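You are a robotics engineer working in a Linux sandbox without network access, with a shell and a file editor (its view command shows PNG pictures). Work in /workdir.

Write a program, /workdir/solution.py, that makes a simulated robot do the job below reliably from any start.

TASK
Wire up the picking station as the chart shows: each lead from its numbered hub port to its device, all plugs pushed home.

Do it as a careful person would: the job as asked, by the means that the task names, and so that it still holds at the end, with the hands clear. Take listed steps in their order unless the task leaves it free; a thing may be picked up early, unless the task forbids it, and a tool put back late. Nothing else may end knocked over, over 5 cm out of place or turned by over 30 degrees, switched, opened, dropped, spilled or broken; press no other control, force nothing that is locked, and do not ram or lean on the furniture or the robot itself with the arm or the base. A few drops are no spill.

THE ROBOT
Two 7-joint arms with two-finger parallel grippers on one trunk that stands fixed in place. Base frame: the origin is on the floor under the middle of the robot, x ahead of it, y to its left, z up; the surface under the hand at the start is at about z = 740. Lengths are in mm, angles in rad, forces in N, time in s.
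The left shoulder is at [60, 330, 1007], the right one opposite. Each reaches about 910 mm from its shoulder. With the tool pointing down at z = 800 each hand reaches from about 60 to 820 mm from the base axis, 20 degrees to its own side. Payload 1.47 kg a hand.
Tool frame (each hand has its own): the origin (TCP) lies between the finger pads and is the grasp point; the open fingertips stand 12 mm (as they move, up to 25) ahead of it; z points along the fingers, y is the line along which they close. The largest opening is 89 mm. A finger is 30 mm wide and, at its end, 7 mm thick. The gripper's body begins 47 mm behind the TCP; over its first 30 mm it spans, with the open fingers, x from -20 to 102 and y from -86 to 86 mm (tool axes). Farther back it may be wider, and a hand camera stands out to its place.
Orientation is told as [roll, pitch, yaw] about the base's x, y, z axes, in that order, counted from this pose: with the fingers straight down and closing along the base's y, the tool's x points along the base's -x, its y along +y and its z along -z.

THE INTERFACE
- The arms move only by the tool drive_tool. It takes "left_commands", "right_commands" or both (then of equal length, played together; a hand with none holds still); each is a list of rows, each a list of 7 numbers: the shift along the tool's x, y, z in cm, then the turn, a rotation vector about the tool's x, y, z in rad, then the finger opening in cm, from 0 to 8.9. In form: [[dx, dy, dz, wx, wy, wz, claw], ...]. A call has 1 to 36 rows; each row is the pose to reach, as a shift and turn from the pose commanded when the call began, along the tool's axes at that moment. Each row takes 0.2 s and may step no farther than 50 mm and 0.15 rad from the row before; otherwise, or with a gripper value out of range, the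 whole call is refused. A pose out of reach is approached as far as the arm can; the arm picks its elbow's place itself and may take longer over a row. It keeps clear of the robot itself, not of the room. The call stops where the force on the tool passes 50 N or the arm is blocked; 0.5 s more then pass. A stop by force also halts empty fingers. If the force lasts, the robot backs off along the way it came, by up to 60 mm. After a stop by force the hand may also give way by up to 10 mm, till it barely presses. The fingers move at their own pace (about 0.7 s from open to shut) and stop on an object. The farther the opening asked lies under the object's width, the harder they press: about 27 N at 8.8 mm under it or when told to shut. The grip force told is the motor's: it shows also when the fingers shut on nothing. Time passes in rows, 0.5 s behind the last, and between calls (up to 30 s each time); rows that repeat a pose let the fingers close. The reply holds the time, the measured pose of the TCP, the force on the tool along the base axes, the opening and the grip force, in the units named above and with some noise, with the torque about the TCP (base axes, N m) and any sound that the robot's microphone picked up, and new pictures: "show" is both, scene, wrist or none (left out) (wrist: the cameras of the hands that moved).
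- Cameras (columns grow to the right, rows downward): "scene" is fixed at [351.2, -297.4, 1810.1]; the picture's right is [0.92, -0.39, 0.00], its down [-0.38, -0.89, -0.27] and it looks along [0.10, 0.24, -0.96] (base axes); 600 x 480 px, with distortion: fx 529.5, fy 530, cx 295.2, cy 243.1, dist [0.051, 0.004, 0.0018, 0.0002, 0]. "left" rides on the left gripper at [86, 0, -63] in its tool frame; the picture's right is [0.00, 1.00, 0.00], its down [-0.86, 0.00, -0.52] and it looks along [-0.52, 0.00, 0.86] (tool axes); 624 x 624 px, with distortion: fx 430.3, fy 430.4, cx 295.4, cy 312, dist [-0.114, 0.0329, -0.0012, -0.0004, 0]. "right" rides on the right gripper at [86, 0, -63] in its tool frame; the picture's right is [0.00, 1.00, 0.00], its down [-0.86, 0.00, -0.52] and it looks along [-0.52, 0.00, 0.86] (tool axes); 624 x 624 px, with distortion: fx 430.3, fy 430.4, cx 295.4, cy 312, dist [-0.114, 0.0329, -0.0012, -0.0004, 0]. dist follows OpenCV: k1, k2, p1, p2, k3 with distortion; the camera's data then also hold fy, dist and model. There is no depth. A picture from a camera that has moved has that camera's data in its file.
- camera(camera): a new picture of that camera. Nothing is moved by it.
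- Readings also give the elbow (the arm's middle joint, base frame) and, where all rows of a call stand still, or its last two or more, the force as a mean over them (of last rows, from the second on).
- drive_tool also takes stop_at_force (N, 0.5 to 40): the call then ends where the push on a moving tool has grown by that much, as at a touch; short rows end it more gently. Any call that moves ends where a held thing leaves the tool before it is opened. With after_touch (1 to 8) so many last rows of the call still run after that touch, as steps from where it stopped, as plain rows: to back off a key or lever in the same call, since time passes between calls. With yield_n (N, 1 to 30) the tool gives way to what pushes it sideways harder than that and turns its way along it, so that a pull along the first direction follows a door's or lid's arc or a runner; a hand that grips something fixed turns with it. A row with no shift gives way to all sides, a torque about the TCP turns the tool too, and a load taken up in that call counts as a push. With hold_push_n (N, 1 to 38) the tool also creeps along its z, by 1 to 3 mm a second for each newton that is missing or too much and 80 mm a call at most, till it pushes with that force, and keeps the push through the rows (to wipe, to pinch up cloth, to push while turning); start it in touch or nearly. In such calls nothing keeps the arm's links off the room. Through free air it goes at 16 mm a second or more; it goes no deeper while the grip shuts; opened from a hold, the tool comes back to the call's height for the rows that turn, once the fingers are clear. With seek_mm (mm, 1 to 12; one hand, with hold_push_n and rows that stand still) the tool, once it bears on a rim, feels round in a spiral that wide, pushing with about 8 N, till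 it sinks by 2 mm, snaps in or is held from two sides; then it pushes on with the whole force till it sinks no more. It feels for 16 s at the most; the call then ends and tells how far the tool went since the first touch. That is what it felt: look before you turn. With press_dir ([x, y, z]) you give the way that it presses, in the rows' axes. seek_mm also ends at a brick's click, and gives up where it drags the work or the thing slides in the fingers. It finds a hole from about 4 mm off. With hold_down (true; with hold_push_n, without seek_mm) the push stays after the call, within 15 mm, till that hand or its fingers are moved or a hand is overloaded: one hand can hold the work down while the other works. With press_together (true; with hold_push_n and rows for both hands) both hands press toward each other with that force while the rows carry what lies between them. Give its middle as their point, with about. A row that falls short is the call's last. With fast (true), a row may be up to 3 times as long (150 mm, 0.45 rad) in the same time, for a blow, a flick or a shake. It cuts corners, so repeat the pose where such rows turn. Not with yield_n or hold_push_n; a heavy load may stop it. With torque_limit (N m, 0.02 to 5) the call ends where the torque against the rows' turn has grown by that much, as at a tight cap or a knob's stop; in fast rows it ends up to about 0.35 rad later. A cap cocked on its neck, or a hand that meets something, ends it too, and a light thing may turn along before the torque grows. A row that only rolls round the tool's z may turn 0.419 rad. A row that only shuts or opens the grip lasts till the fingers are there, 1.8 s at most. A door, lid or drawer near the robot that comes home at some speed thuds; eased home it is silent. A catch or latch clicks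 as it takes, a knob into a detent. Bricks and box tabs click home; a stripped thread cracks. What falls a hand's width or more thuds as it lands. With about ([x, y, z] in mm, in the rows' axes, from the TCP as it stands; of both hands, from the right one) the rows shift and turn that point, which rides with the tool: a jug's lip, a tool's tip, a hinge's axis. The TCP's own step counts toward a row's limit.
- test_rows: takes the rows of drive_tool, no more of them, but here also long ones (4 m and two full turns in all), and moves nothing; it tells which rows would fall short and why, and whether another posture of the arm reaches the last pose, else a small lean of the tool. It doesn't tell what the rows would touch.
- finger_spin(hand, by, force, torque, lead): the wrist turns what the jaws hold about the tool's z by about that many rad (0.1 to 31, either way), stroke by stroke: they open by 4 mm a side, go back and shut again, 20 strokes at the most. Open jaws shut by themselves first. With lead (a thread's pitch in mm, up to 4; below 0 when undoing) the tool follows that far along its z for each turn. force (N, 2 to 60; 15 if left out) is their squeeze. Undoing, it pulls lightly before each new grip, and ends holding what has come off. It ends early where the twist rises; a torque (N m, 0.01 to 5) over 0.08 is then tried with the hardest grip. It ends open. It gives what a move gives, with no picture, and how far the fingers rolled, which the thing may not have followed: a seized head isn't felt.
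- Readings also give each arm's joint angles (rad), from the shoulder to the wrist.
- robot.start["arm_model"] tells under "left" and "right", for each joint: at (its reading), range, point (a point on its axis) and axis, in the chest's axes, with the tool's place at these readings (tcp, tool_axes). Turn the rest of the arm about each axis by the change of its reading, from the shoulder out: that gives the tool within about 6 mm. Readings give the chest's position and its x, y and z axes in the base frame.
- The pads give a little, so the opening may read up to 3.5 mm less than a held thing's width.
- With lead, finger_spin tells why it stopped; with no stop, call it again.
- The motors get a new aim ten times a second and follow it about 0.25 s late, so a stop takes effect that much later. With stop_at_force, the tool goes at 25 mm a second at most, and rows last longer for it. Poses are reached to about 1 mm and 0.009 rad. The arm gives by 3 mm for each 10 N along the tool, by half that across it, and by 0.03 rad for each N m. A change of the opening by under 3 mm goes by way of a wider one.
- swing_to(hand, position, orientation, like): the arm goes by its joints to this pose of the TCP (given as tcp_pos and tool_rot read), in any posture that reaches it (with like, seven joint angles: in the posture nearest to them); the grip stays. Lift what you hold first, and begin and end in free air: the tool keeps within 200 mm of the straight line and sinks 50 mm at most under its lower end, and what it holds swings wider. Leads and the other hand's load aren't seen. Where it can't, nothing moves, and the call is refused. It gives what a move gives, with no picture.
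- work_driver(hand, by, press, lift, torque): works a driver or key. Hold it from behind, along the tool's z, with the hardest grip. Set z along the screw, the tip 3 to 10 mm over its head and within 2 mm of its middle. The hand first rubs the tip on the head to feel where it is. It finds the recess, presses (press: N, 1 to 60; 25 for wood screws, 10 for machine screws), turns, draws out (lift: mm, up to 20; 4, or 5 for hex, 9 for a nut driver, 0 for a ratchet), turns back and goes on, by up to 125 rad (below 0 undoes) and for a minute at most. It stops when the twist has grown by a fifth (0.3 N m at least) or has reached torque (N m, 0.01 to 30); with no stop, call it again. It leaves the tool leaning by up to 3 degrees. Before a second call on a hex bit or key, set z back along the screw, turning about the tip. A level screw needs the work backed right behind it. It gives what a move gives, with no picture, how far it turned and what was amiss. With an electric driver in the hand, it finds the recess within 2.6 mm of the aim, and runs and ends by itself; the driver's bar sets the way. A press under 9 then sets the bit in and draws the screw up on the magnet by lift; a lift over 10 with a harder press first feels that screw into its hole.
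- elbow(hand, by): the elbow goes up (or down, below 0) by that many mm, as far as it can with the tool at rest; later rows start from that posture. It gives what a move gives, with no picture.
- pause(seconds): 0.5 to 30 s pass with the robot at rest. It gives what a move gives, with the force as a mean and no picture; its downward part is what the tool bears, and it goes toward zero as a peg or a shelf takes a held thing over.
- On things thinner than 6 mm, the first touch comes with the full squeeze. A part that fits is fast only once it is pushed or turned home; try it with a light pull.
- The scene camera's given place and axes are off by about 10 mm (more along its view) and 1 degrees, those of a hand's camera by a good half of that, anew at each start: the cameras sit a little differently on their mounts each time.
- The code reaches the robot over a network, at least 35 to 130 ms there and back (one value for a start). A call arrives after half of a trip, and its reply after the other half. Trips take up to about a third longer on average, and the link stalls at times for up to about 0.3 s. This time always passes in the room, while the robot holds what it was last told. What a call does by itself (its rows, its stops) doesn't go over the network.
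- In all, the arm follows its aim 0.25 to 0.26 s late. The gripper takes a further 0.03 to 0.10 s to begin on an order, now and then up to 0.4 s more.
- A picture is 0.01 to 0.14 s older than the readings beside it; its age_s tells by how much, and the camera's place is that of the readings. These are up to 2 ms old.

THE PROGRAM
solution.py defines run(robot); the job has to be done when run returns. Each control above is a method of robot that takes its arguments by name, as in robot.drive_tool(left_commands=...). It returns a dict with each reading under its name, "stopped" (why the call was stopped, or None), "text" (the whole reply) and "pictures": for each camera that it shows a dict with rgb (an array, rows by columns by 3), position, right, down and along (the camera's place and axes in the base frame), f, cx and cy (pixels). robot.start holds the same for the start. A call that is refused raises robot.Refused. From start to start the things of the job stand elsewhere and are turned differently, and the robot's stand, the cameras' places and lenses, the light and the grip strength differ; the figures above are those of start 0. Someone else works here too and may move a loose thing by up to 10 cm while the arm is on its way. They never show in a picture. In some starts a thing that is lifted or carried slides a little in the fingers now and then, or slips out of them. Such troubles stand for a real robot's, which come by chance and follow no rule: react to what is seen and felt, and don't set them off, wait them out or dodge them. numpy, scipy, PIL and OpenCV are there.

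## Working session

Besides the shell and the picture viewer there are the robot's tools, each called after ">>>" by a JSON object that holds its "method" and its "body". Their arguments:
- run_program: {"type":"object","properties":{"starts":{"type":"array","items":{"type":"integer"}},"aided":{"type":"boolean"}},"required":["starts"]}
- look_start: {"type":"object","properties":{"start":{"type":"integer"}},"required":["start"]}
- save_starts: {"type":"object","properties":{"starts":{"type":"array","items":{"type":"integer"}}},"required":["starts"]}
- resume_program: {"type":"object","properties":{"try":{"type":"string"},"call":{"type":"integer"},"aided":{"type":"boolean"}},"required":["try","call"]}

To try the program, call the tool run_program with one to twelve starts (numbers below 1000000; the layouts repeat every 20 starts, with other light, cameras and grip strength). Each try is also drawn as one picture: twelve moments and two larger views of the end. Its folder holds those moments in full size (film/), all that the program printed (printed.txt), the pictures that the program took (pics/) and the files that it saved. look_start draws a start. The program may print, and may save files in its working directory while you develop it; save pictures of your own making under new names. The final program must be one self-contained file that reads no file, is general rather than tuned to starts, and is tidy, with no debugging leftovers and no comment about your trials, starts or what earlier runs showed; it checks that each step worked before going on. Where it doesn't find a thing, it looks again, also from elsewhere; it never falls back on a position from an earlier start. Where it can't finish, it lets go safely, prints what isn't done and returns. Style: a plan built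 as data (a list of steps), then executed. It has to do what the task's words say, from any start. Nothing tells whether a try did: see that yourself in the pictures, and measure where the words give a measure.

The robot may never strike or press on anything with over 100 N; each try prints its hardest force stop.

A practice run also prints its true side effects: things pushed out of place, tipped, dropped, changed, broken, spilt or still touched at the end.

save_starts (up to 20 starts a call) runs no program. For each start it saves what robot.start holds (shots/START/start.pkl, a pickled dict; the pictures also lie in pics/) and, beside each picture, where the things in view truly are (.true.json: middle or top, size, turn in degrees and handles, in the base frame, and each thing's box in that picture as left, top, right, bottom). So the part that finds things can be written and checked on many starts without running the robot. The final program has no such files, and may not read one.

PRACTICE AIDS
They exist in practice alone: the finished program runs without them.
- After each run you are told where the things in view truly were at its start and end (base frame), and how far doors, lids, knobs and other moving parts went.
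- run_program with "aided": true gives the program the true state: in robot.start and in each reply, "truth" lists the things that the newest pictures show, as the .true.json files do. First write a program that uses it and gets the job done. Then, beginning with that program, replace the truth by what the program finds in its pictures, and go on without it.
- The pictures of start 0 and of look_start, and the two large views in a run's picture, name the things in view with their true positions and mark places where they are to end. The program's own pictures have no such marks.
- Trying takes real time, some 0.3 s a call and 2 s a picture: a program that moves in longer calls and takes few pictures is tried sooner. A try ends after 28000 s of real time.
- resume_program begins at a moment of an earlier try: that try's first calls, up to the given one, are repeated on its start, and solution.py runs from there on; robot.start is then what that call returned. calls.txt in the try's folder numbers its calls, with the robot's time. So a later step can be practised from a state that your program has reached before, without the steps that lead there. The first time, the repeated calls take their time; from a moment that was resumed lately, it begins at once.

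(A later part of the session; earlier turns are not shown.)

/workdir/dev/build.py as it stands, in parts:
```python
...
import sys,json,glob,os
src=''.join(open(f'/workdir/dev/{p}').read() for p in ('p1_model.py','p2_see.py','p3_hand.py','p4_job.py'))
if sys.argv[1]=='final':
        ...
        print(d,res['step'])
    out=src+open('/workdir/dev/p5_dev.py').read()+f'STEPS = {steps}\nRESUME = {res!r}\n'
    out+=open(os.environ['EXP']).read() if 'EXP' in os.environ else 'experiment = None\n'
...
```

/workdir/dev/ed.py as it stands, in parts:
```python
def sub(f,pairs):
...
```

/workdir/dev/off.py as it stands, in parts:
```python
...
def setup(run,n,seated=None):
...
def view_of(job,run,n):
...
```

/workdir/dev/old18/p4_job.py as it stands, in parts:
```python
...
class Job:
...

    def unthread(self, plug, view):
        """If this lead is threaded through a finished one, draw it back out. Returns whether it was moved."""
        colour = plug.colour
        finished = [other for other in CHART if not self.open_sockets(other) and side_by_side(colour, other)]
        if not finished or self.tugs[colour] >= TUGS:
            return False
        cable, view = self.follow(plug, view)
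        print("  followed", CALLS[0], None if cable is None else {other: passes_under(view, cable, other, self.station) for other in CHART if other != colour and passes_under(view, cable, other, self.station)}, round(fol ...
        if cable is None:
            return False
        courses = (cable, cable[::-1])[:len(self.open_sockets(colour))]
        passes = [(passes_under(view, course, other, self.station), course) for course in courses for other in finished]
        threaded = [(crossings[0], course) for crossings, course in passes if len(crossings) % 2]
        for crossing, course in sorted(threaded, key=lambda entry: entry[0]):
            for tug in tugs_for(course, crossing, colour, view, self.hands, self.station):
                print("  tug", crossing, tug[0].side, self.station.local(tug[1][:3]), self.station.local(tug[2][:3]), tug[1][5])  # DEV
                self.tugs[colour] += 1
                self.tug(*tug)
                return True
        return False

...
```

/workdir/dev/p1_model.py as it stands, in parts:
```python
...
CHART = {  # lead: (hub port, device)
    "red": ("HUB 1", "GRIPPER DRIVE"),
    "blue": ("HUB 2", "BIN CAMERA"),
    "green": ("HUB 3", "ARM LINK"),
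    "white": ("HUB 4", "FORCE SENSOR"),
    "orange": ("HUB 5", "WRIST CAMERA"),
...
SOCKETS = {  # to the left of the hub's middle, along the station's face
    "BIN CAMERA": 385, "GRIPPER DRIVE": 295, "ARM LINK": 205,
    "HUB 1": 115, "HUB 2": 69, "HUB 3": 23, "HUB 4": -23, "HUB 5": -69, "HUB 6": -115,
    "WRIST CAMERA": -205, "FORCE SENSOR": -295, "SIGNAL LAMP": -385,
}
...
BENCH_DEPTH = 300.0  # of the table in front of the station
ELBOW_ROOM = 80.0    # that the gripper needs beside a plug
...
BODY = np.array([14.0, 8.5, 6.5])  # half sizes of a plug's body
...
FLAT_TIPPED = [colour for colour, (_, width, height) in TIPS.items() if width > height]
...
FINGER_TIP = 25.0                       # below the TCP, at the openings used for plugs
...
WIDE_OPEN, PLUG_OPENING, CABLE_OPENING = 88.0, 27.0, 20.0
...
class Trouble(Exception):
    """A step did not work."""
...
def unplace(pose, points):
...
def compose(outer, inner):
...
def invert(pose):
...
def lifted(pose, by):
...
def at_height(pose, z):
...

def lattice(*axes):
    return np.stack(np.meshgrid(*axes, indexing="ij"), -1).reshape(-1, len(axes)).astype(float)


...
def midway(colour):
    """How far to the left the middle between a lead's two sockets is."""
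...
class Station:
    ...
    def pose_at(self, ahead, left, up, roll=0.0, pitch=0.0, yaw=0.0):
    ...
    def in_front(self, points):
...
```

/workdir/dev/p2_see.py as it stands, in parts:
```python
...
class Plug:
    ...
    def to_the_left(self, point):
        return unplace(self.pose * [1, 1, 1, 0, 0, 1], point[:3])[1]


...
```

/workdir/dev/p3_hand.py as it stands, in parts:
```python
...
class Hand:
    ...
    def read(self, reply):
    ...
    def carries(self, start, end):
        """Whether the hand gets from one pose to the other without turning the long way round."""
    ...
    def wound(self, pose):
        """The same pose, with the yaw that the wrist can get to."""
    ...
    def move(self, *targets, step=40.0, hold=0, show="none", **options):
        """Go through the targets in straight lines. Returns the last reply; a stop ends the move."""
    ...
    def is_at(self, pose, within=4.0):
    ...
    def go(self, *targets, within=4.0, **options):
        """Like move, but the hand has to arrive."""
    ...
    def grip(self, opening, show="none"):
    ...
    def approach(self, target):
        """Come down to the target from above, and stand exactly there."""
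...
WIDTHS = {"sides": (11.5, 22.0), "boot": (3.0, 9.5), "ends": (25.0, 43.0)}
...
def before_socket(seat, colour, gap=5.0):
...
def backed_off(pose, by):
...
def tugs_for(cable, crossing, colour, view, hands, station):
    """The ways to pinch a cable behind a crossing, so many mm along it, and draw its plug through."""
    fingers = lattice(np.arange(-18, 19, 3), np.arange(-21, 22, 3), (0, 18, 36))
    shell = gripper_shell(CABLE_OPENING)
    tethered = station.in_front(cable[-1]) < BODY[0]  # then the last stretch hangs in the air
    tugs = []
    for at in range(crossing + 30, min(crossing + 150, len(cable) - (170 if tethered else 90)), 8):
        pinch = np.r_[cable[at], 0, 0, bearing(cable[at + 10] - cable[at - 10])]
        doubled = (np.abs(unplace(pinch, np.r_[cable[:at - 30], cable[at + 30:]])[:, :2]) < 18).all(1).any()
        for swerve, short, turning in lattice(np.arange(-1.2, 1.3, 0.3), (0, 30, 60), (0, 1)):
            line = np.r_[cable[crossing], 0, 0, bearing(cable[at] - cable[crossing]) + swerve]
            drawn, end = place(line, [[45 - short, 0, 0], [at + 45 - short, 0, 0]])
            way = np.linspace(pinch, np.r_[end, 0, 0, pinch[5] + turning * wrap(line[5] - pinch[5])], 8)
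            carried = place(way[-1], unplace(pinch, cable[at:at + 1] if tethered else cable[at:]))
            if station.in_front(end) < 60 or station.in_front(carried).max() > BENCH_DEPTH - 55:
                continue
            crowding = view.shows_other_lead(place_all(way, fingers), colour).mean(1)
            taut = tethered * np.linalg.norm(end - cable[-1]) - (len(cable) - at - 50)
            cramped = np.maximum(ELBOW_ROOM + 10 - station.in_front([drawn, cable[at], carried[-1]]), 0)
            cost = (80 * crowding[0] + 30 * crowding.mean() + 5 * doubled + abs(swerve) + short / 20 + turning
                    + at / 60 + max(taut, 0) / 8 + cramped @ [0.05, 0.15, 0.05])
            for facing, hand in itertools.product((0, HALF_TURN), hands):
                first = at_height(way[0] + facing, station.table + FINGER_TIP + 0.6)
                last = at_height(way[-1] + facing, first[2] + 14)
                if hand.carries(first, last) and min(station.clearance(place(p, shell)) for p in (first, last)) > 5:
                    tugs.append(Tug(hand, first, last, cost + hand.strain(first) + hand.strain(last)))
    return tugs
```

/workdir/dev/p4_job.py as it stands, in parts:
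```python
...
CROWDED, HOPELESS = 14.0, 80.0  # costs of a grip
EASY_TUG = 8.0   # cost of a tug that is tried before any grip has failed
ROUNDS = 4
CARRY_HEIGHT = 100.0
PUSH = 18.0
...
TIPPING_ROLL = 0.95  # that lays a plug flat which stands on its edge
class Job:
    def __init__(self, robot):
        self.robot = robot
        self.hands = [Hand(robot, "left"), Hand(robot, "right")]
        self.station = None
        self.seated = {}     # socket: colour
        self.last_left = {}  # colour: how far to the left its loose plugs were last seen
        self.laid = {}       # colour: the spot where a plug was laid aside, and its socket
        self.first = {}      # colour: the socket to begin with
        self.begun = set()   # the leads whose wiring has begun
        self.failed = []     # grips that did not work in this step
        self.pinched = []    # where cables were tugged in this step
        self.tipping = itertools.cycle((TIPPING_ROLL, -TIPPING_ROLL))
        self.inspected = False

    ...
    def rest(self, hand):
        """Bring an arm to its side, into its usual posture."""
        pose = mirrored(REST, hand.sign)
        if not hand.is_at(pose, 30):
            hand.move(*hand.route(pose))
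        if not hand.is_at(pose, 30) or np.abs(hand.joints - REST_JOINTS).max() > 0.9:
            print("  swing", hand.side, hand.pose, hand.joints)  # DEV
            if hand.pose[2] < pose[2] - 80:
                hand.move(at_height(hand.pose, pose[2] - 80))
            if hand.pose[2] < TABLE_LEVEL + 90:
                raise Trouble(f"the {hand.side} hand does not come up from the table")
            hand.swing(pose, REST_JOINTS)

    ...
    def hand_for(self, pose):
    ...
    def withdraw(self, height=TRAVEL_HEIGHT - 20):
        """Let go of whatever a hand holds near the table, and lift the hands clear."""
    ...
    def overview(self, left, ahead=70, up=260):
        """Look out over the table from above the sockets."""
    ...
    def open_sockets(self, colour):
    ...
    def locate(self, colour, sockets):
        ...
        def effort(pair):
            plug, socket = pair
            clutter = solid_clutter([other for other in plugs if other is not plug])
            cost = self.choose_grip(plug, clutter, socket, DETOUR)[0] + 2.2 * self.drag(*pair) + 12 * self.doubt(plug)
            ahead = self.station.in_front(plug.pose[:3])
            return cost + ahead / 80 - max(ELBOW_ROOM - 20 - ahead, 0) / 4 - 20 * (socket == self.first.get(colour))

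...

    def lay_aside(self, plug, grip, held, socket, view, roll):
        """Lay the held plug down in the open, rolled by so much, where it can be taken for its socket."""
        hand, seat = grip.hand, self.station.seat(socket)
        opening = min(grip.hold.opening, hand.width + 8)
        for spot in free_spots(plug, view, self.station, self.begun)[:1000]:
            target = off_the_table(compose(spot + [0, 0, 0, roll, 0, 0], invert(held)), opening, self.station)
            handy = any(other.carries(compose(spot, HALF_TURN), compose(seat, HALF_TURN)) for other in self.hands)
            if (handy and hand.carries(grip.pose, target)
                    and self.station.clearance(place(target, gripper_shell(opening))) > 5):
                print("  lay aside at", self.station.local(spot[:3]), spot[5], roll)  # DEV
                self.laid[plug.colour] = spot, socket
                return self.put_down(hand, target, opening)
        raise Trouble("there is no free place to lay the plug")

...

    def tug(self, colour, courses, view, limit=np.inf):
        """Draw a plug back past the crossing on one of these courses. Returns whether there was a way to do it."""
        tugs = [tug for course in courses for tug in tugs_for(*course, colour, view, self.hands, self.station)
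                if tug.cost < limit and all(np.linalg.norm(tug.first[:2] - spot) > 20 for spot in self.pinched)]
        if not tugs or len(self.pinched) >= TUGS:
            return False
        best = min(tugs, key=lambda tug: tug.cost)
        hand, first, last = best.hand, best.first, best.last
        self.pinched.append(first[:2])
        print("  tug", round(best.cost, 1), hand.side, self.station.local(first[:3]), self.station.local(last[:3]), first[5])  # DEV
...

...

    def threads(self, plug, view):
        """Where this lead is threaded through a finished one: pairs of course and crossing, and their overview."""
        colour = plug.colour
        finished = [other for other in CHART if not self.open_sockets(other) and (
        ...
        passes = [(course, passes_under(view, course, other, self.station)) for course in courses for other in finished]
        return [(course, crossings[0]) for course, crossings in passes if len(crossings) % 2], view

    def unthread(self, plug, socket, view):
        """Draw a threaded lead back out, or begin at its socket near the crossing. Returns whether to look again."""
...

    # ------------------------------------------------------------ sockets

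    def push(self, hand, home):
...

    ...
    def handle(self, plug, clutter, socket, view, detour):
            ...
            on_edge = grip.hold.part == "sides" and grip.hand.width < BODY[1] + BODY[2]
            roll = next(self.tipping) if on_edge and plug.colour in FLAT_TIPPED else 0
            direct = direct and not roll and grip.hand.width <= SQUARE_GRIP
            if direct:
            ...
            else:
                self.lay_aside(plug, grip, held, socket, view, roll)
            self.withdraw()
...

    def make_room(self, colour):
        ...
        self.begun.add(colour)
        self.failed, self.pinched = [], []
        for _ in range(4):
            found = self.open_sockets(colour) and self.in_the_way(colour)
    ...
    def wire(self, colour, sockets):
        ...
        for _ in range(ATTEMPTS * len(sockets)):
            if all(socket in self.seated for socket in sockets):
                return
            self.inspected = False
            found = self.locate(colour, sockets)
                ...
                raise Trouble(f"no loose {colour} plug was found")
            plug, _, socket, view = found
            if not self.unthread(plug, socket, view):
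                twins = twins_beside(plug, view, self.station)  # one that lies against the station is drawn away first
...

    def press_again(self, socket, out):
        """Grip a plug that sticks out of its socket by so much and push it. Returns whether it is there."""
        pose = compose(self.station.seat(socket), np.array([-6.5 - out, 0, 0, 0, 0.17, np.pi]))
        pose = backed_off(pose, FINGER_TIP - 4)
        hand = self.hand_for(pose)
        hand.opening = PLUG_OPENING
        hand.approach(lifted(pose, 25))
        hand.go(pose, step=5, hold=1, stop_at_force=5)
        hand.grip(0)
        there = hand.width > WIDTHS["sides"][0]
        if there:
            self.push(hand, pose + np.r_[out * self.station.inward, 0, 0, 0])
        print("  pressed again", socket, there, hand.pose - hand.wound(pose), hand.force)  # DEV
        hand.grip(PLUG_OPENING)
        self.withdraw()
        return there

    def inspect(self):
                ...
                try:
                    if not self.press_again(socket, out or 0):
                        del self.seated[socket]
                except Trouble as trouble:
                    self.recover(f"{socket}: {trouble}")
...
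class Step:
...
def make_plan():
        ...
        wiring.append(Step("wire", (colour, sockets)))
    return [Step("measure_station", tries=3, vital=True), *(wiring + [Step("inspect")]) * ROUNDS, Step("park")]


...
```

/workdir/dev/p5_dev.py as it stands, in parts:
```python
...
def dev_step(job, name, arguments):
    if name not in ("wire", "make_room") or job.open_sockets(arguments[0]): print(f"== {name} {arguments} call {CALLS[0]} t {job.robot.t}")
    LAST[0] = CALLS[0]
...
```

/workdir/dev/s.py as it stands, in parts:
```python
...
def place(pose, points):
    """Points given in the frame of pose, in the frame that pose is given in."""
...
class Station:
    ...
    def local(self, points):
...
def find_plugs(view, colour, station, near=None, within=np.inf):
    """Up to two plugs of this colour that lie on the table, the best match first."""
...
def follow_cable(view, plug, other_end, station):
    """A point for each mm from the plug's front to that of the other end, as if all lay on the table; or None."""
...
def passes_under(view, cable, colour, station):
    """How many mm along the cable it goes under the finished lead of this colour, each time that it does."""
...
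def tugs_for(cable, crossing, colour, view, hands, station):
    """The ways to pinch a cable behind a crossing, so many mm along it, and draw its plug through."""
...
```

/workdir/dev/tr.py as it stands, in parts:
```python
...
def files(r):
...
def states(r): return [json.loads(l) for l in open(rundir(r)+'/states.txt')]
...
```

View /workdir/v/b.png

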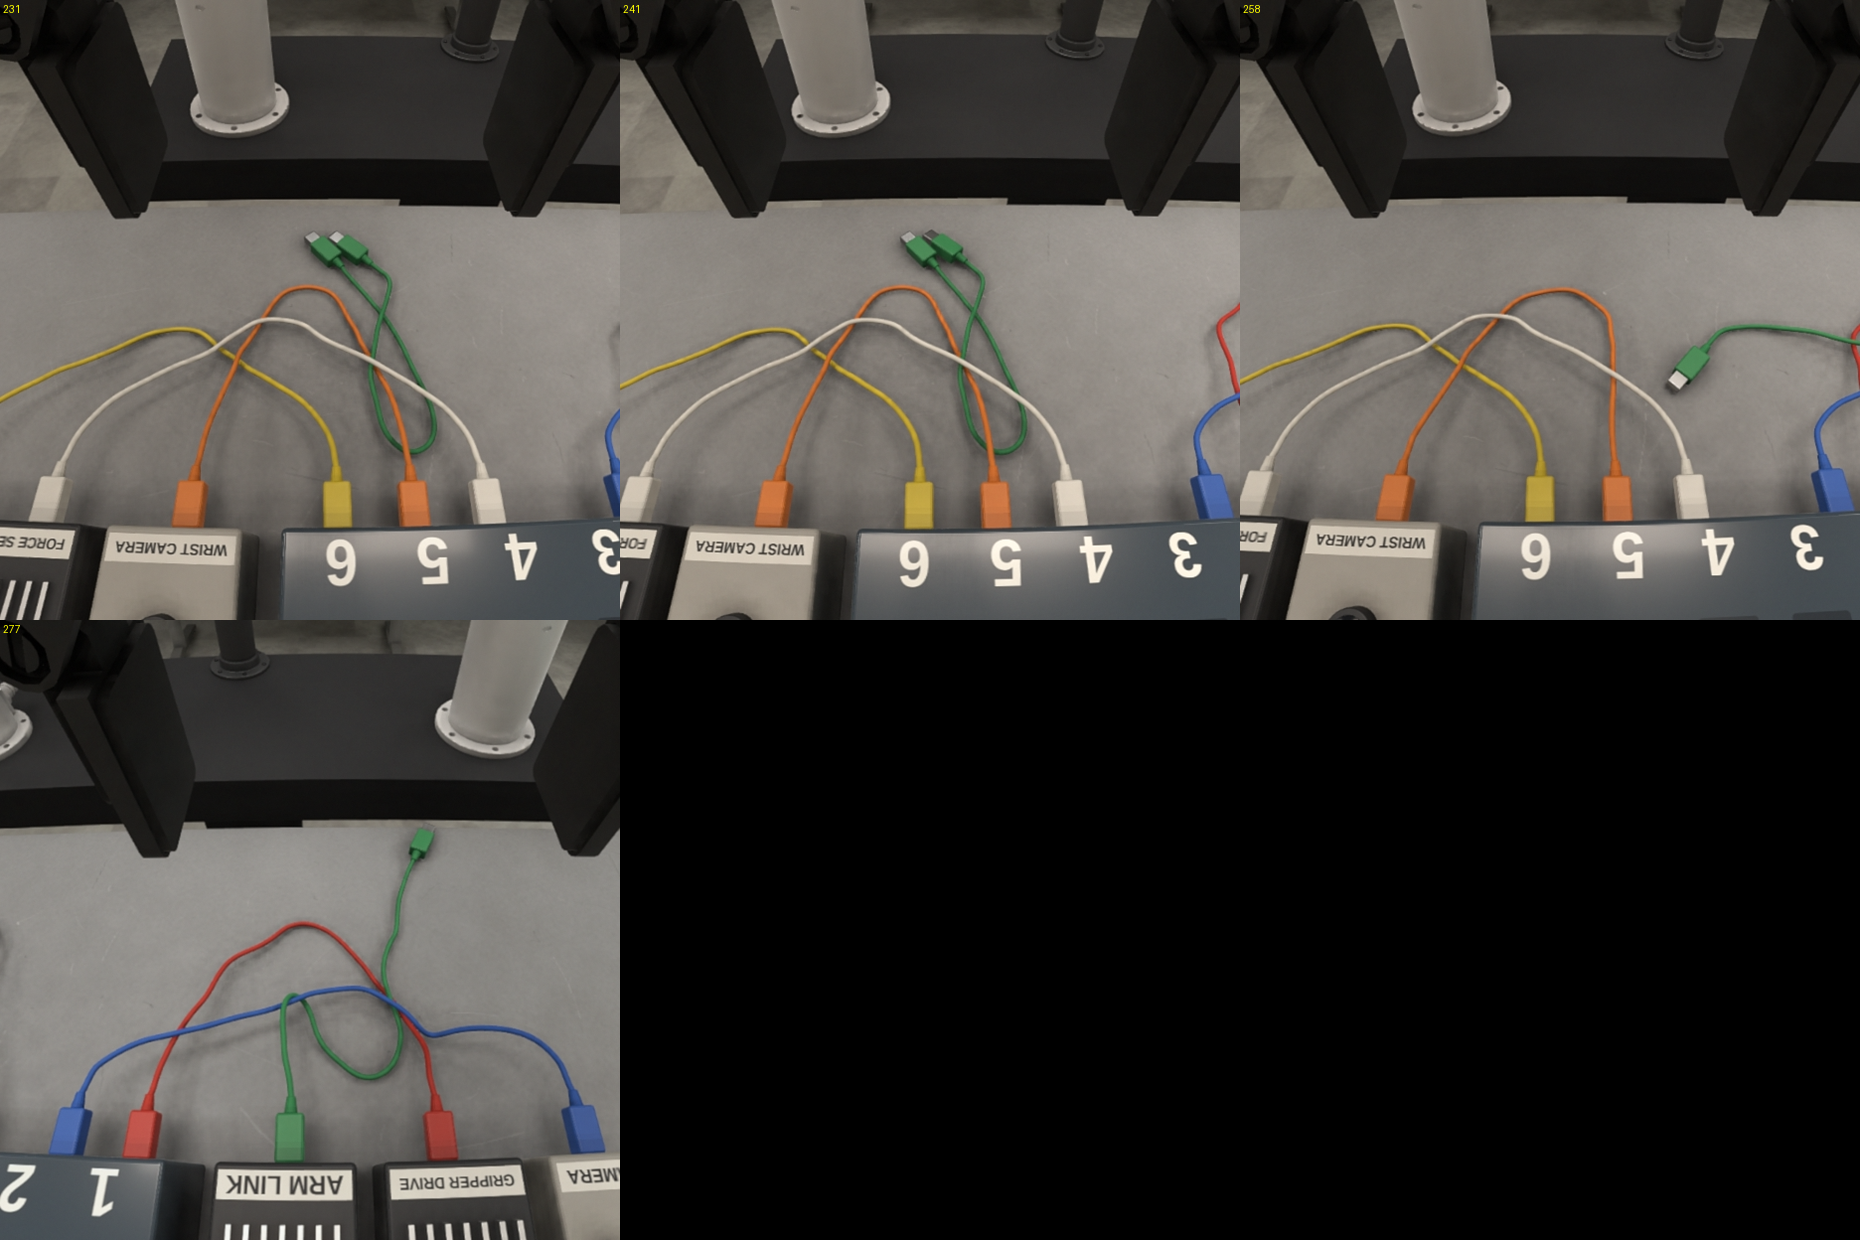

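```bash
cd /workdir/dev; python3 - <<'E'
from ed import sub
sub('p1_model.py',[
("def lattice(*axes):","def levelled(pose):\n    return pose * [1, 1, 1, 0, 0, 1]\n\n\ndef lattice(*axes):"),
])
sub('p2_see.py',[("unplace(self.pose * [1, 1, 1, 0, 0, 1], point[:3])[1]","unplace(levelled(self.pose), point[:3])[1]")])
sub('p3_hand.py',[
("""            if station.in_front(end) < 60 or station.in_front(carried).max() > BENCH_DEPTH - 55:
""","""            margin = BENCH_DEPTH - station.in_front(carried).max()
            if station.in_front(end) < 60 or margin < 55:
"""),
("""                    + at / 60 + max(taut, 0) / 8 + cramped @ [0.05, 0.15, 0.05])""",
"""                    + at / 60 + max(taut, 0) / 8 + cramped @ [0.05, 0.15, 0.05] + max(110 - margin, 0) / 12)"""),
])
sub('p4_job.py',[
("EASY_TUG = 8.0   # cost of a tug that is tried before any grip has failed\nROUNDS = 4\n",""),
("        self.first = {}      # colour: the socket to begin with\n",""),
("        self.tipping = itertools.cycle((TIPPING_ROLL, -TIPPING_ROLL))\n","        self.tipped = 0      # how often a plug was tipped over in this step\n"),
("""                hand.move(at_height(hand.pose, pose[2] - 80))
""","""                hand.move(levelled(hand.pose), stop_at_force=6)
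                hand.move(at_height(hand.pose, pose[2] - 80))
"""),
("max(ELBOW_ROOM - 20 - ahead, 0) / 4 - 20 * (socket == self.first.get(colour))","max(ELBOW_ROOM - 20 - ahead, 0) / 4"),
("def tug(self, colour, courses, view, limit=np.inf):","def tug(self, colour, courses, view):"),
("if tug.cost < limit and all(np.linalg","if all(np.linalg"),
("""    def threads(self, plug, view):
        \"\"\"Where this lead is threaded through a finished one: pairs of course and crossing, and their overview.\"\"\"
""","""    def unthread(self, plug, view):
        \"\"\"If this lead is threaded through a finished one, draw it back out. Returns whether that was tried.\"\"\"
"""),
("""        return [(course, crossings[0]) for course, crossings in passes if len(crossings) % 2], view
""","""        return self.tug(colour, [(course, crossings[0]) for course, crossings in passes if len(crossings) % 2], view)
"""),
("""            roll = next(self.tipping) if on_edge and plug.colour in FLAT_TIPPED else 0
""","""            roll = TIPPING_ROLL * (-1) ** self.tipped if on_edge and plug.colour in FLAT_TIPPED else 0
            self.tipped += bool(roll)
"""),
("""        self.failed, self.pinched = [], []
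        detours""","""        self.failed, self.pinched, self.tipped = [], [], 0
        detours"""),
("""            if all(socket in self.seated for socket in sockets):
                return
""","""            if all(socket in self.seated for socket in sockets) or self.tipped > 2:
                return
"""),
("""            plug, _, socket, view = found
            if not self.unthread(plug, socket, view):""","""            plug, _, socket, view = found
            if not self.unthread(plug, view):"""),
("""    def press_again(self, socket, out):
        \"\"\"Grip a plug that sticks out of its socket by so much and push it. Returns whether it is there.\"\"\"
        pose = compose(self.station.seat(socket), np.array([-6.5 - out, 0, 0, 0, 0.17, np.pi]))
        pose = backed_off(pose, FINGER_TIP - 4)
        hand = self.hand_for(pose)
        hand.opening = PLUG_OPENING
        hand.approach(lifted(pose, 25))
        hand.go(pose, step=5, hold=1, stop_at_force=5)
        hand.grip(0)
        there = hand.width > WIDTHS["sides"][0]
        if there:
            self.push(hand, pose + np.r_[out * self.station.inward, 0, 0, 0])
        print("  pressed again", socket, there, hand.pose - hand.wound(pose), hand.force)  # DEV
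        hand.grip(PLUG_OPENING)
        self.withdraw()
        return there
""","""    def grip_in_socket(self, socket, out):
        \"\"\"Shut the fingers on the plug that sticks out of this socket by so much, and note if it is missing.\"\"\"
        pose = compose(self.station.seat(socket), np.array([-6.5 - out, 0, 0, 0, 0.17, np.pi]))
        pose = backed_off(pose, FINGER_TIP - 4)
        hand = self.hand_for(pose)
        hand.opening = PLUG_OPENING
        hand.approach(lifted(pose, 25))
        hand.go(pose, step=5, hold=1, stop_at_force=5)
        hand.grip(0)
        if hand.width < WIDTHS["sides"][0]:
            del self.seated[socket]
            hand.grip(PLUG_OPENING)
            raise Trouble(f"there is no plug in {socket}")
        return hand

    def press_again(self, socket, out):
        hand = self.grip_in_socket(socket, out)
        pose = hand.pose  # DEV
        self.push(hand, hand.pose + np.r_[out * self.station.inward, 0, 0, 0])
        print("  pressed again", socket, hand.pose - hand.wound(pose), hand.force)  # DEV
        hand.grip(PLUG_OPENING)
        self.withdraw()

    def start_over(self, colour):
        \"\"\"If only one plug of this lead would go in, take that out again, so that the lead can be freed.\"\"\"
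        if len(self.open_sockets(colour)) != 1:
            return
        socket = next(socket for socket in CHART[colour] if socket in self.seated)
        seat, view = self.station.seat(socket), self.overview(midway(colour))
        hand = self.grip_in_socket(socket, 0)
        held = compose(invert(hand.pose), seat)
        self.inspected = False
        clear = compose(before_socket(seat, colour, 12), invert(held))
        hand.move(clear, step=2, hold=2, stop_at_force=PUSH + 7)
        print("  unplugged", socket, hand.pose - hand.wound(clear), hand.width, hand.force)  # DEV
        if not hand.is_at(clear, 8):
            hand.grip(PLUG_OPENING)
            raise Trouble(f"the plug did not come out of {socket}")
        del self.seated[socket]
        hand.go(at_height(clear, self.station.table + CARRY_HEIGHT), step=15, stop_at_force=6)
        near = Plug(colour, self.station.pose_at(-BENCH_DEPTH / 2, SOCKETS[socket], BODY[2]), 0.0)
        self.lay_aside(near, hand, held, socket, view, PLUG_OPENING)
        self.withdraw()
"""),
("""                    if not self.press_again(socket, out or 0):
                        del self.seated[socket]
""","""                    self.press_again(socket, out or 0)
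"""),
("""    def lay_aside(self, plug, grip, held, socket, view, roll):""","""    def lay_aside(self, plug, hand, held, socket, view, opening, roll=0.0):"""),
("""        hand, seat = grip.hand, self.station.seat(socket)
        opening = min(grip.hold.opening, hand.width + 8)
""","""        seat, opening = self.station.seat(socket), min(opening, hand.width + 8)
"""),
("hand.carries(grip.pose, target)","hand.carries(hand.pose, target)"),
("self.lay_aside(plug, grip, held, socket, view, roll)","self.lay_aside(plug, grip.hand, held, socket, view, grip.hold.opening, roll)"),
("""    return [Step("measure_station", tries=3, vital=True), *(wiring + [Step("inspect")]) * ROUNDS, Step("park")]
""","""    wiring.append(Step("inspect"))
    freeing = [Step("start_over", (colour,)) for colour in CHART]
    return [Step("measure_station", tries=3, vital=True), *wiring * 2, *freeing, *wiring * 2, Step("park")]
"""),
])
s=open('p4_job.py').read()
a=s.index("    def unthread(self, plug, socket, view):"); b=s.index("    # ------------------------------------------------------------ sockets")
s=s[:a]+s[b:]
open('p4_job.py','w').write(s)
sub('p5_dev.py',[('if name not in ("wire", "make_room") or','if name not in ("wire", "make_room", "start_over") or')])
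E
grep -n "first\b" p4_job.py | head; cat off.py; python3 - <<'E'
from tr import *
for s in states('032_start152'):
    if s['call']>230 and (s['step'][0]!='make_room'): print(s['call'],s['step'],end='; ')
E
```

```text
12:DETOUR = 4.0     # cost of laying a plug down first
172:        first = self.last_left.get(colour, midway(colour))
173:        lefts = [first, *sorted((-400, -200, 0, 200, 400), key=lambda left: abs(left - first))]
372:                if all(np.linalg.norm(tug.first[:2] - spot) > 20 for spot in self.pinched)]
376:        hand, first, last = best.hand, best.first, best.last
377:        self.pinched.append(first[:2])
378:        print("  tug", round(best.cost, 1), hand.side, self.station.local(first[:3]), self.station.local(last[:3]), first[5])  # DEV
380:        hand.approach(lifted(first, 20))
381:        hand.move(first, step=5, hold=1, stop_at_force=4)
383:        print("  pinched", hand.pose - hand.wound(first), hand.width, hand.force)  # DEV
import pickle,tr,sys,glob,os,io,contextlib
from s import *
from PIL import Image
import mont
class R: start=pickle.load(open('../shots/12/start.pkl','rb')); Refused=Exception
def setup(run,n,seated=None):
    S=[s for s in tr.states(run) if s['call']<=n][-1]
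    job=Job(R);job.station=Station(*S['station']);job.seated=dict(S['seated']);job.begun=set(S['begun'])
    if seated: job.seated.update(seated)
    for h,s in zip(job.hands,S['hands']): h.mount=np.array(s['mount'])
    return job
def view_of(job,run,n):
    F=tr.files(run);T={t['n']:t for t in tr.trace(run)}
    h=job.hands[T[n]['side']=='right']
    v=View(tr.pic(F[n]),h.mount).classify(job.station)
    for socket, colour in job.seated.items():
        v.hide(place(job.station.seat(socket), lattice((BOOT_END - 2, BODY[0]), (-11.5, 11.5), (-9.5, 9.5))), colour)
    return v
PAL=np.array([[140,140,140],[30,30,30],[255,0,0],[0,80,255],[0,200,0],[255,255,255],[255,140,0],[255,255,0]],np.uint8)
def draw(v,cable,labels=False,k=2):
    im=cv2.resize(PAL[v.labels] if labels else v.rgb,None,fx=k,fy=k,interpolation=cv2.INTER_NEAREST if labels else cv2.INTER_CUBIC)
    if cable is not None:
        for p in v.project(cable[::4])[0]: cv2.circle(im,tuple(int(a) for a in np.rint(p*k+(k-1)/2)),1,(255,0,255),-1)
    return Image.fromarray(im).rotate(180)
247 ['wire', ['green', ['HUB 3', 'ARM LINK']]]; 415 ['inspect', []]; 423 ['wire', ['yellow', ['HUB 6', 'SIGNAL LAMP']]]; 423 ['wire', ['white', ['FORCE SENSOR']]]; 423 ['wire', ['orange', ['HUB 5', 'WRIST CAMERA']]]; 423 ['wire', ['white', ['HUB 4', 'FORCE SENSOR']]]; 423 ['wire', ['blue', ['BIN CAMERA']]]; 423 ['wire', ['red', ['HUB 1', 'GRIPPER DRIVE']]]; 423 ['wire', ['blue', ['HUB 2', 'BIN CAMERA']]]; 425 ['wire', ['green', ['HUB 3', 'ARM LINK']]]; 624 ['inspect', []]; 632 ['wire', ['yellow', ['HUB 6', 'SIGNAL LAMP']]]; 632 ['wire', ['white', ['FORCE SENSOR']]]; 632 ['wire', ['orange', ['HUB 5', 'WRIST CAMERA']]]; 632 ['wire', ['white', ['HUB 4', 'FORCE SENSOR']]]; 632 ['wire', ['blue', ['BIN CAMERA']]]; 632 ['wire', ['red', ['HUB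 1', 'GRIPPER DRIVE']]]; 632 ['wire', ['blue', ['HUB 2', 'BIN CAMERA']]]; 634 ['wire', ['green', ['HUB 3', 'ARM LINK']]]; 675 ['wire', ['green', ['HUB 3', 'ARM LINK']]]; 680 ['inspect', []]; 685 ['inspect', []]; 690 ['wire', ['yellow', ['HUB 6', 'SIGNAL LAMP']]]; 690 ['wire', ['white', ['FORCE SENSOR']]]; 690 ['wire', ['orange', ['HUB 5', 'WRIST CAMERA']]]; 690 ['wire', ['white', ['HUB 4', 'FORCE SENSOR']]]; 690 ['wire', ['blue', ['BIN CAMERA']]]; 690 ['wire', ['red', ['HUB 1', 'GRIPPER DRIVE']]]; 690 ['wire', ['blue', ['HUB 2', 'BIN CAMERA']]]; 700 ['wire', ['green', ['HUB 3', 'ARM LINK']]]; 705 ['wire', ['green', ['HUB 3', 'ARM LINK']]]; 710 ['inspect', []]; 715 ['inspect', []]; 720 ['park', []]; 726 ['park', []]; 732 ['end', []]; 
```

```bash
cd /workdir/dev; python3 build.py dev; cat > w16.py <<'E'
from off import *
for run,n in (('032_start152',254),('031_start132',231),('031_start132',241),('029_start112',239)):
    job=setup(run,n)
    F=tr.files(run); n=min(F,key=lambda k:abs(k-n))
    v=view_of(job,run,n); st=job.station
    P=find_plugs(v,'green',st)
    print(run,n,[st.local(p.pose[:3]).round() for p in P])
    if len(P)<2: continue
    cable=follow_cable(v,P[0],P[1].pose,st)
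    if cable is None: print('none'); continue
    for course in (cable,cable[::-1]):
        cr=passes_under(v,course,'orange',st)
        T=sorted(tugs_for(course,cr[0],'green',v,job.hands,st),key=lambda t:t.cost)
        print(cr,len(course),len(T))
        for t in T[:4]:
            pinch=t.first*[1,1,1,0,0,1]
            print('   ',round(t.cost,1),t.hand.side,st.local(t.first[:3])[:2].round(),st.local(t.last[:3])[:2].round(),round(t.last[5]-t.first[5],2),'far plug',st.local(place(t.last,unplace(t.first,course[-1])))[:2].round())
E
python3 w16.py
```

```text
032_start152 254 [array([-242.,  -82.,    6.]), array([-245., -112.,    6.])]
[236] 461 37
    17.2 right [-175.  -70.] [-186. -450.] 1.09 far plug [-181. -549.]
    17.4 right [-183.  -72.] [-183. -459.] 0.9 far plug [-193. -550.]
    17.5 right [-167.  -69.] [-184. -442.] 1.32 far plug [-158. -545.]
    19.0 right [-159.  -71.] [-173. -437.] 1.53 far plug [-129. -540.]
[224] 461 64
    14.0 left [-127.  -50.] [-120.  286.] -1.73 far plug [-141.  420.]
    14.5 right [-127.  -50.] [-120.  286.] -1.73 far plug [-141.  420.]
    15.8 left [-127.  -50.] [-115.  256.] -1.73 far plug [-135.  390.]
    15.8 right [-127.  -50.] [-115.  256.] -1.73 far plug [-135.  390.]
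031_start132 231 [array([-241., -120.,    6.]), array([-242.,  -96.,    6.])]
[224] 461 59
    13.1 left [-133.  -53.] [-148.  289.] -1.68 far plug [-186.  417.]
    13.9 right [-133.  -53.] [-148.  289.] -1.68 far plug [-186.  417.]
    14.1 left [-126.  -50.] [-128.  286.] -1.74 far plug [-161.  423.]
    14.5 right [-126.  -50.] [-128.  286.] -1.74 far plug [-161.  423.]
[236] 461 53
    17.4 right [-181.  -77.] [-160. -464.] 0.9 far plug [-166. -555.]
    17.9 right [-174.  -74.] [-164. -455.] 1.15 far plug [-148. -552.]
    19.7 right [-166.  -75.] [-157. -449.] 1.46 far plug [-114. -544.]
    19.7 right [-181.  -77.] [-152. -435.] 0.9 far plug [-159. -525.]
031_start132 241 [array([-244.,  -97.,    6.]), array([-240., -120.,    6.])]
[244] 465 43
    17.5 right [-177.  -76.] [-173. -464.] 1.08 far plug [-164. -558.]
    19.0 right [-169.  -76.] [-169. -457.] 1.38 far plug [-133. -552.]
    19.8 right [-177.  -76.] [-165. -436.] 1.08 far plug [-155. -530.]
    21.3 right [-169.  -76.] [-161. -428.] 1.38 far plug [-125. -523.]
[220] 465 55
    13.1 left [-136.  -55.] [-142.  292.] -1.68 far plug [-181.  419.]
    14.0 right [-136.  -55.] [-142.  292.] -1.68 far plug [-181.  419.]
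    14.0 left [-128.  -52.] [-122.  288.] -1.73 far plug [-156.  424.]
    14.6 right [-128.  -52.] [-122.  288.] -1.73 far plug [-156.  424.]
029_start112 239 [array([-239., -126.,    6.]), array([-241., -101.,    6.])]
[240] 465 50
    17.3 right [-182.  -73.] [-178. -465.] 1.59 far plug [-139. -536.]
    18.0 right [-175.  -76.] [-165. -460.] 1.56 far plug [-131. -540.]
    19.4 right [-182.  -73.] [-169. -436.] 1.59 far plug [-130. -507.]
    19.8 right [-167.  -77.] [-154. -454.] 1.54 far plug [-124. -543.]
[224] 465 56
    14.5 left [-125.  -51.] [-127.  285.] -1.76 far plug [-185.  427.]
    15.0 right [-125.  -51.] [-127.  285.] -1.76 far plug [-185.  427.]
    15.3 left [-140.  -57.] [-165.  292.] -1.68 far plug [-230.  413.]
    15.5 left [-132.  -54.] [-146.  289.] -1.68 far plug [-213.  418.]
```

```bash
cd /workdir/dev; python3 build.py dev 0 032_start152 247
```

```text
/workdir/runs/032_start152 ['wire', ['green', ['HUB 3', 'ARM LINK']]]
```

>>> {"method": "resume_program", "body": {"try": "runs/032_start152", "call": 247}}

```text
start 152: the program ran to its end; ended at 898 s after 63 calls; force stops 0; side effects: none; picture: runs/033_start152/film.png
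truly, at the start (base frame, mm): blue lead middle [376.0, 194.0, 742.0]; blue plug middle [285.0, 114.0, 746.0], turned 144.0 degrees; blue plug middle [320.0, 87.0, 746.0], turned 142.0 degrees; red lead middle [389.0, 269.0, 745.0]; red plug middle [425.0, 151.0, 747.0], turned -152.0 degrees; red plug middle [476.0, 183.0, 747.0], turned -146.0 degrees; green lead middle [378.0, -100.0, 742.0]; green plug middle [322.0, -211.0, 746.0], turned 169.0 degrees; green plug middle [378.0, -224.0, 747.0], turned 167.0 degrees; orange lead middle [402.0, -118.0, 743.0]; orange plug middle [421.0, 2.0, 747.0], turned -20.0 degrees; orange plug middle [461.0, -14.0, 746.0], turned -23.0 degrees; white lead middle [281.0, -418.0, 742.0]; white plug middle [296.0, -296.0, 746.0], turned -17.0 degrees; white plug middle [338.0, -309.0, 746.0], turned -17.0 degrees; yellow lead middle [422.0, -425.0, 742.0]
truly, at the end (base frame, mm): blue lead middle [465.0, 126.0, 766.0]; blue plug middle [530.0, 285.0, 785.0], turned -90.0 degrees; red lead middle [443.0, 121.0, 763.0]; red plug middle [531.0, 195.0, 785.0], turned -90.0 degrees; green lead middle [462.0, 54.0, 768.0]; green plug middle [532.0, 105.0, 785.0], turned -90.0 degrees; orange lead middle [420.0, -220.0, 762.0]; orange plug middle [531.0, -305.0, 785.0], turned -90.0 degrees; white lead middle [436.0, -259.0, 768.0]; white plug middle [533.0, -395.0, 785.0], turned -90.0 degrees; yellow lead middle [438.0, -350.0, 762.0]; yellow plug middle [531.0, -485.0, 785.0], turned -90.0 degrees
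== wire ('green', ('HUB 3', 'ARM LINK')) call 247 t 688.2
  overview #250 gr[-242.5, -82.7, 6.5]r0.00p0.00h-136m0.15 gr[-244.8, -111.9, 6.5]r0.00p0.00h-146m0.18
  close #253 gr[-243.1, -83.0, 6.5]r0.00p0.00h-134m0.12 gr[-245.4, -112.2, 6.5]r0.00p0.00h-146m0.14
  followed 253 {'white': [182, 317], 'orange': [243]} 19.4
  tug 12.4 left [-137.05  -53.26   25.6 ] [-127.6   297.97   39.6 ] -2.8089385060952874
  pinched [-0.83  0.28 -0.07  0.01  0.    0.  ] 3.6 [-0.01 -0.04 -0.06]
  tugged [-0.61 -1.05  0.23 -0.    0.    0.  ] 3.6 [ 0.7 -1.6  0.2]
  overview #266 gr[-124.9, 12.7, 6.5]r0.00p0.00h-68m0.16
  close #269 gr[-124.3, 11.8, 6.5]r0.00p0.00h-67m0.12
  followed 269 None 19.4
  grip ARM LINK left sides (-6.5, 0) 27.0 [417.01 -81.34 767.57   0.     0.     1.97] 1.56 3.05 True
  swing right [ 381.3  -510.1  1080.     -0.      0.     -3.14] [ 0.4  -0.52 -0.69  2.07 -0.32  1.49 -0.2 ]
  gripped [ 0.09 -0.16  0.23 -0.   -0.01  0.  ] 17.3 [0.03 0.24 0.02]
   heard 282 snap
  pushed [ 0.79 -0.8  -0.4  -0.01 -0.01 -0.  ] [ 0.  -1.  -0.2] snap True
  overview #286 
  overview #287 
  overview #289 gr[-252.8, 338.0, 6.5]r0.00p0.00h156m0.13
  close #292 gr[-253.4, 338.2, 6.5]r0.00p0.00h156m0.11
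  followed 292 {'red': [135, 186, 230, 347], 'blue': [194, 337]} 36.5
  grip HUB 3 left sides (-6.5, 0) 27.0 [296.31 236.53 767.57   0.     0.     2.73] 1.09 2.91 True
  gripped [-0.11 -0.83  1.33  0.    0.   -0.  ] 16.8 [-0.19  0.1   1.04]
   heard 300 snap
  pushed [ 1.67 -0.79 -0.7   0.    0.01 -0.01] [-2.7  0.2 -0.1] snap True
== inspect () call 302 t 874.7
  inspect {'BIN CAMERA': np.float64(-1.25), 'GRIPPER DRIVE': np.float64(-0.75), 'ARM LINK': np.float64(-1.25)} 304
  inspect {'HUB 1': np.float64(1.0), 'HUB 2': np.float64(0.25), 'HUB 3': np.float64(0.25)} 306
  inspect {'HUB 6': np.float64(0.0), 'HUB 5': np.float64(0.0), 'HUB 4': np.float64(0.25)} 307
  inspect {'SIGNAL LAMP': np.float64(0.25), 'FORCE SENSOR': np.float64(0.25), 'WRIST CAMERA': np.float64(0.25)} 308
== inspect () call 308 t 892.1
== inspect () call 308 t 892.1
== inspect () call 308 t 892.1
== park () call 308 t 892.1
== end () call 310 t 898.1
```

```bash
cd /workdir/dev; PLAN='[("start_over","green"),("wire","green",("HUB 3","ARM LINK")),("inspect",),("park",)]' python3 build.py dev 0 032_start152 415
```

```text
/workdir/runs/032_start152 ['inspect', []]
```

>>> {"method": "resume_program", "body": {"try": "runs/032_start152", "call": 415}}

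```text
start 152: the program ran to its end; ended at 1404 s after 123 calls; force stops 0; side effects: none; picture: runs/034_start152/film.png
truly, at the start (base frame, mm): blue lead middle [376.0, 194.0, 742.0]; blue plug middle [285.0, 114.0, 746.0], turned 144.0 degrees; blue plug middle [320.0, 87.0, 746.0], turned 142.0 degrees; red lead middle [389.0, 269.0, 745.0]; red plug middle [425.0, 151.0, 747.0], turned -152.0 degrees; red plug middle [476.0, 183.0, 747.0], turned -146.0 degrees; green lead middle [378.0, -100.0, 742.0]; green plug middle [322.0, -211.0, 746.0], turned 169.0 degrees; green plug middle [378.0, -224.0, 747.0], turned 167.0 degrees; orange lead middle [402.0, -118.0, 743.0]; orange plug middle [421.0, 2.0, 747.0], turned -20.0 degrees; orange plug middle [461.0, -14.0, 746.0], turned -23.0 degrees; white lead middle [281.0, -418.0, 742.0]; white plug middle [296.0, -296.0, 746.0], turned -17.0 degrees; white plug middle [338.0, -309.0, 746.0], turned -17.0 degrees; yellow lead middle [422.0, -425.0, 742.0]
truly, at the end (base frame, mm): blue lead middle [457.0, 129.0, 768.0]; blue plug middle [530.0, 285.0, 785.0], turned -90.0 degrees; red lead middle [426.0, 100.0, 759.0]; red plug middle [531.0, 195.0, 785.0], turned -90.0 degrees; green plug middle [326.0, -130.0, 748.0], turned -141.0 degrees; orange lead middle [419.0, -236.0, 758.0]; orange plug middle [531.0, -305.0, 785.0], turned -90.0 degrees; white lead middle [436.0, -259.0, 767.0]; white plug middle [533.0, -395.0, 785.0], turned -90.0 degrees; yellow lead middle [438.0, -350.0, 763.0]; yellow plug middle [531.0, -215.0, 785.0], turned -90.0 degrees; yellow plug middle [531.0, -485.0, 785.0], turned -90.0 degrees
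the measured one
  overview #453 gr[-226.4, -26.4, 6.5]r0.00p0.00h171m0.34
  overview #454 gr[-226.3, -26.5, 6.5]r0.00p0.00h171m0.31
  close #458 gr[-223.0, -24.5, 8.2]r-1.57p-0.01h168m0.12
  followed 458 {'white': [140], 'orange': [170]} 41.8
  tug 38.8 right [-72.48 -91.99  25.6 ] [ -99.87 -236.95   39.6 ] -0.7028625294175934
  pinched [ 3.1   0.59  5.93  0.01 -0.01 -0.  ] 0.2 [1.39 0.18 2.05]
  tugged [ 30.46 145.55  -8.07   0.01  -0.01  -0.  ] 0.2 [1.39 0.18 2.05]
  overview #466 gr[-222.4, -25.6, 6.5]r0.00p0.00h167m0.34
  overview #467 gr[-222.0, -25.7, 6.5]r0.00p0.00h168m0.32
  close #471 gr[-218.7, -23.5, 8.3]r-1.57p-0.02h164m0.11
  followed 471 {'white': [135], 'orange': [148]} 38.4
  grip ARM LINK right sides (-6.5, 0) 27.0 [ 331.82 -124.61  769.28    0.      0.02   -0.28] 0.89 2.78 True
  gripped [ 0.48 -0.29  0.12 -0.01  0.    0.  ] 13.3 [ 0.27  0.32 -0.06]
  lay aside at [-218.66  -23.47    6.5 ] 2.8610659352710277 0.95
  overview #485 gr[-222.8, -34.4, 6.5]r0.00p0.00h168m0.34
  overview #486 gr[-222.8, -34.7, 6.5]r0.00p0.00h168m0.31
  close #490 gr[-219.9, -32.7, 8.5]r-1.56p-0.02h165m0.12
  followed 490 {'white': [131], 'orange': [142]} 39.7
  grip ARM LINK right sides (-6.5, 0) 27.0 [ 330.61 -133.7   769.45    0.      0.02   -0.26] 0.87 2.76 True
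  gripped [-0.21  0.7  -0.35 -0.   -0.   -0.01] 13.3 [-0.08  0.04  0.17]
  lay aside at [-219.89  -32.68    6.5 ] 2.8766121314577977 -0.95
  overview #505 gr[-218.5, -23.9, 6.5]r0.00p0.00h166m0.34
  overview #506 gr[-217.7, -24.6, 6.5]r0.00p0.00h166m0.31
  close #510 gr[-214.8, -22.4, 8.4]r-1.56p-0.00h163m0.12
  followed 510 {'white': [133], 'orange': [151]} 42.7
  grip ARM LINK right sides (-6.5, 0) 27.0 [ 335.3  -123.59  769.42    0.      0.     -0.3 ] 0.9 2.78 True
  gripped [-0.    0.69  0.08  0.    0.    0.  ] 12.9 [-0.3  -0.16  0.05]
  lay aside at [-214.85  -22.4     6.5 ] 2.838727115975244 0.95
== inspect () call 522 t 1364.5
  inspect {'BIN CAMERA': np.float64(-1.0), 'GRIPPER DRIVE': np.float64(-0.75)} 525
  inspect {'HUB 1': np.float64(0.0), 'HUB 2': np.float64(-0.25), 'HUB 3': np.float64(-0.25)} 527
  inspect {'HUB 6': np.float64(0.25), 'HUB 5': np.float64(3.5), 'HUB 4': np.float64(0.75)} 528
  pressed again HUB 5 [ 2.3  -0.3   0.2   0.   -0.01  0.  ] [-1.  -0.9  0.9]
  inspect {'SIGNAL LAMP': np.float64(0.25), 'FORCE SENSOR': np.float64(0.0), 'WRIST CAMERA': np.float64(0.5)} 536
== park () call 536 t 1397.9
== end () call 538 t 1403.8
Not done: the green lead is not plugged into ARM LINK
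```

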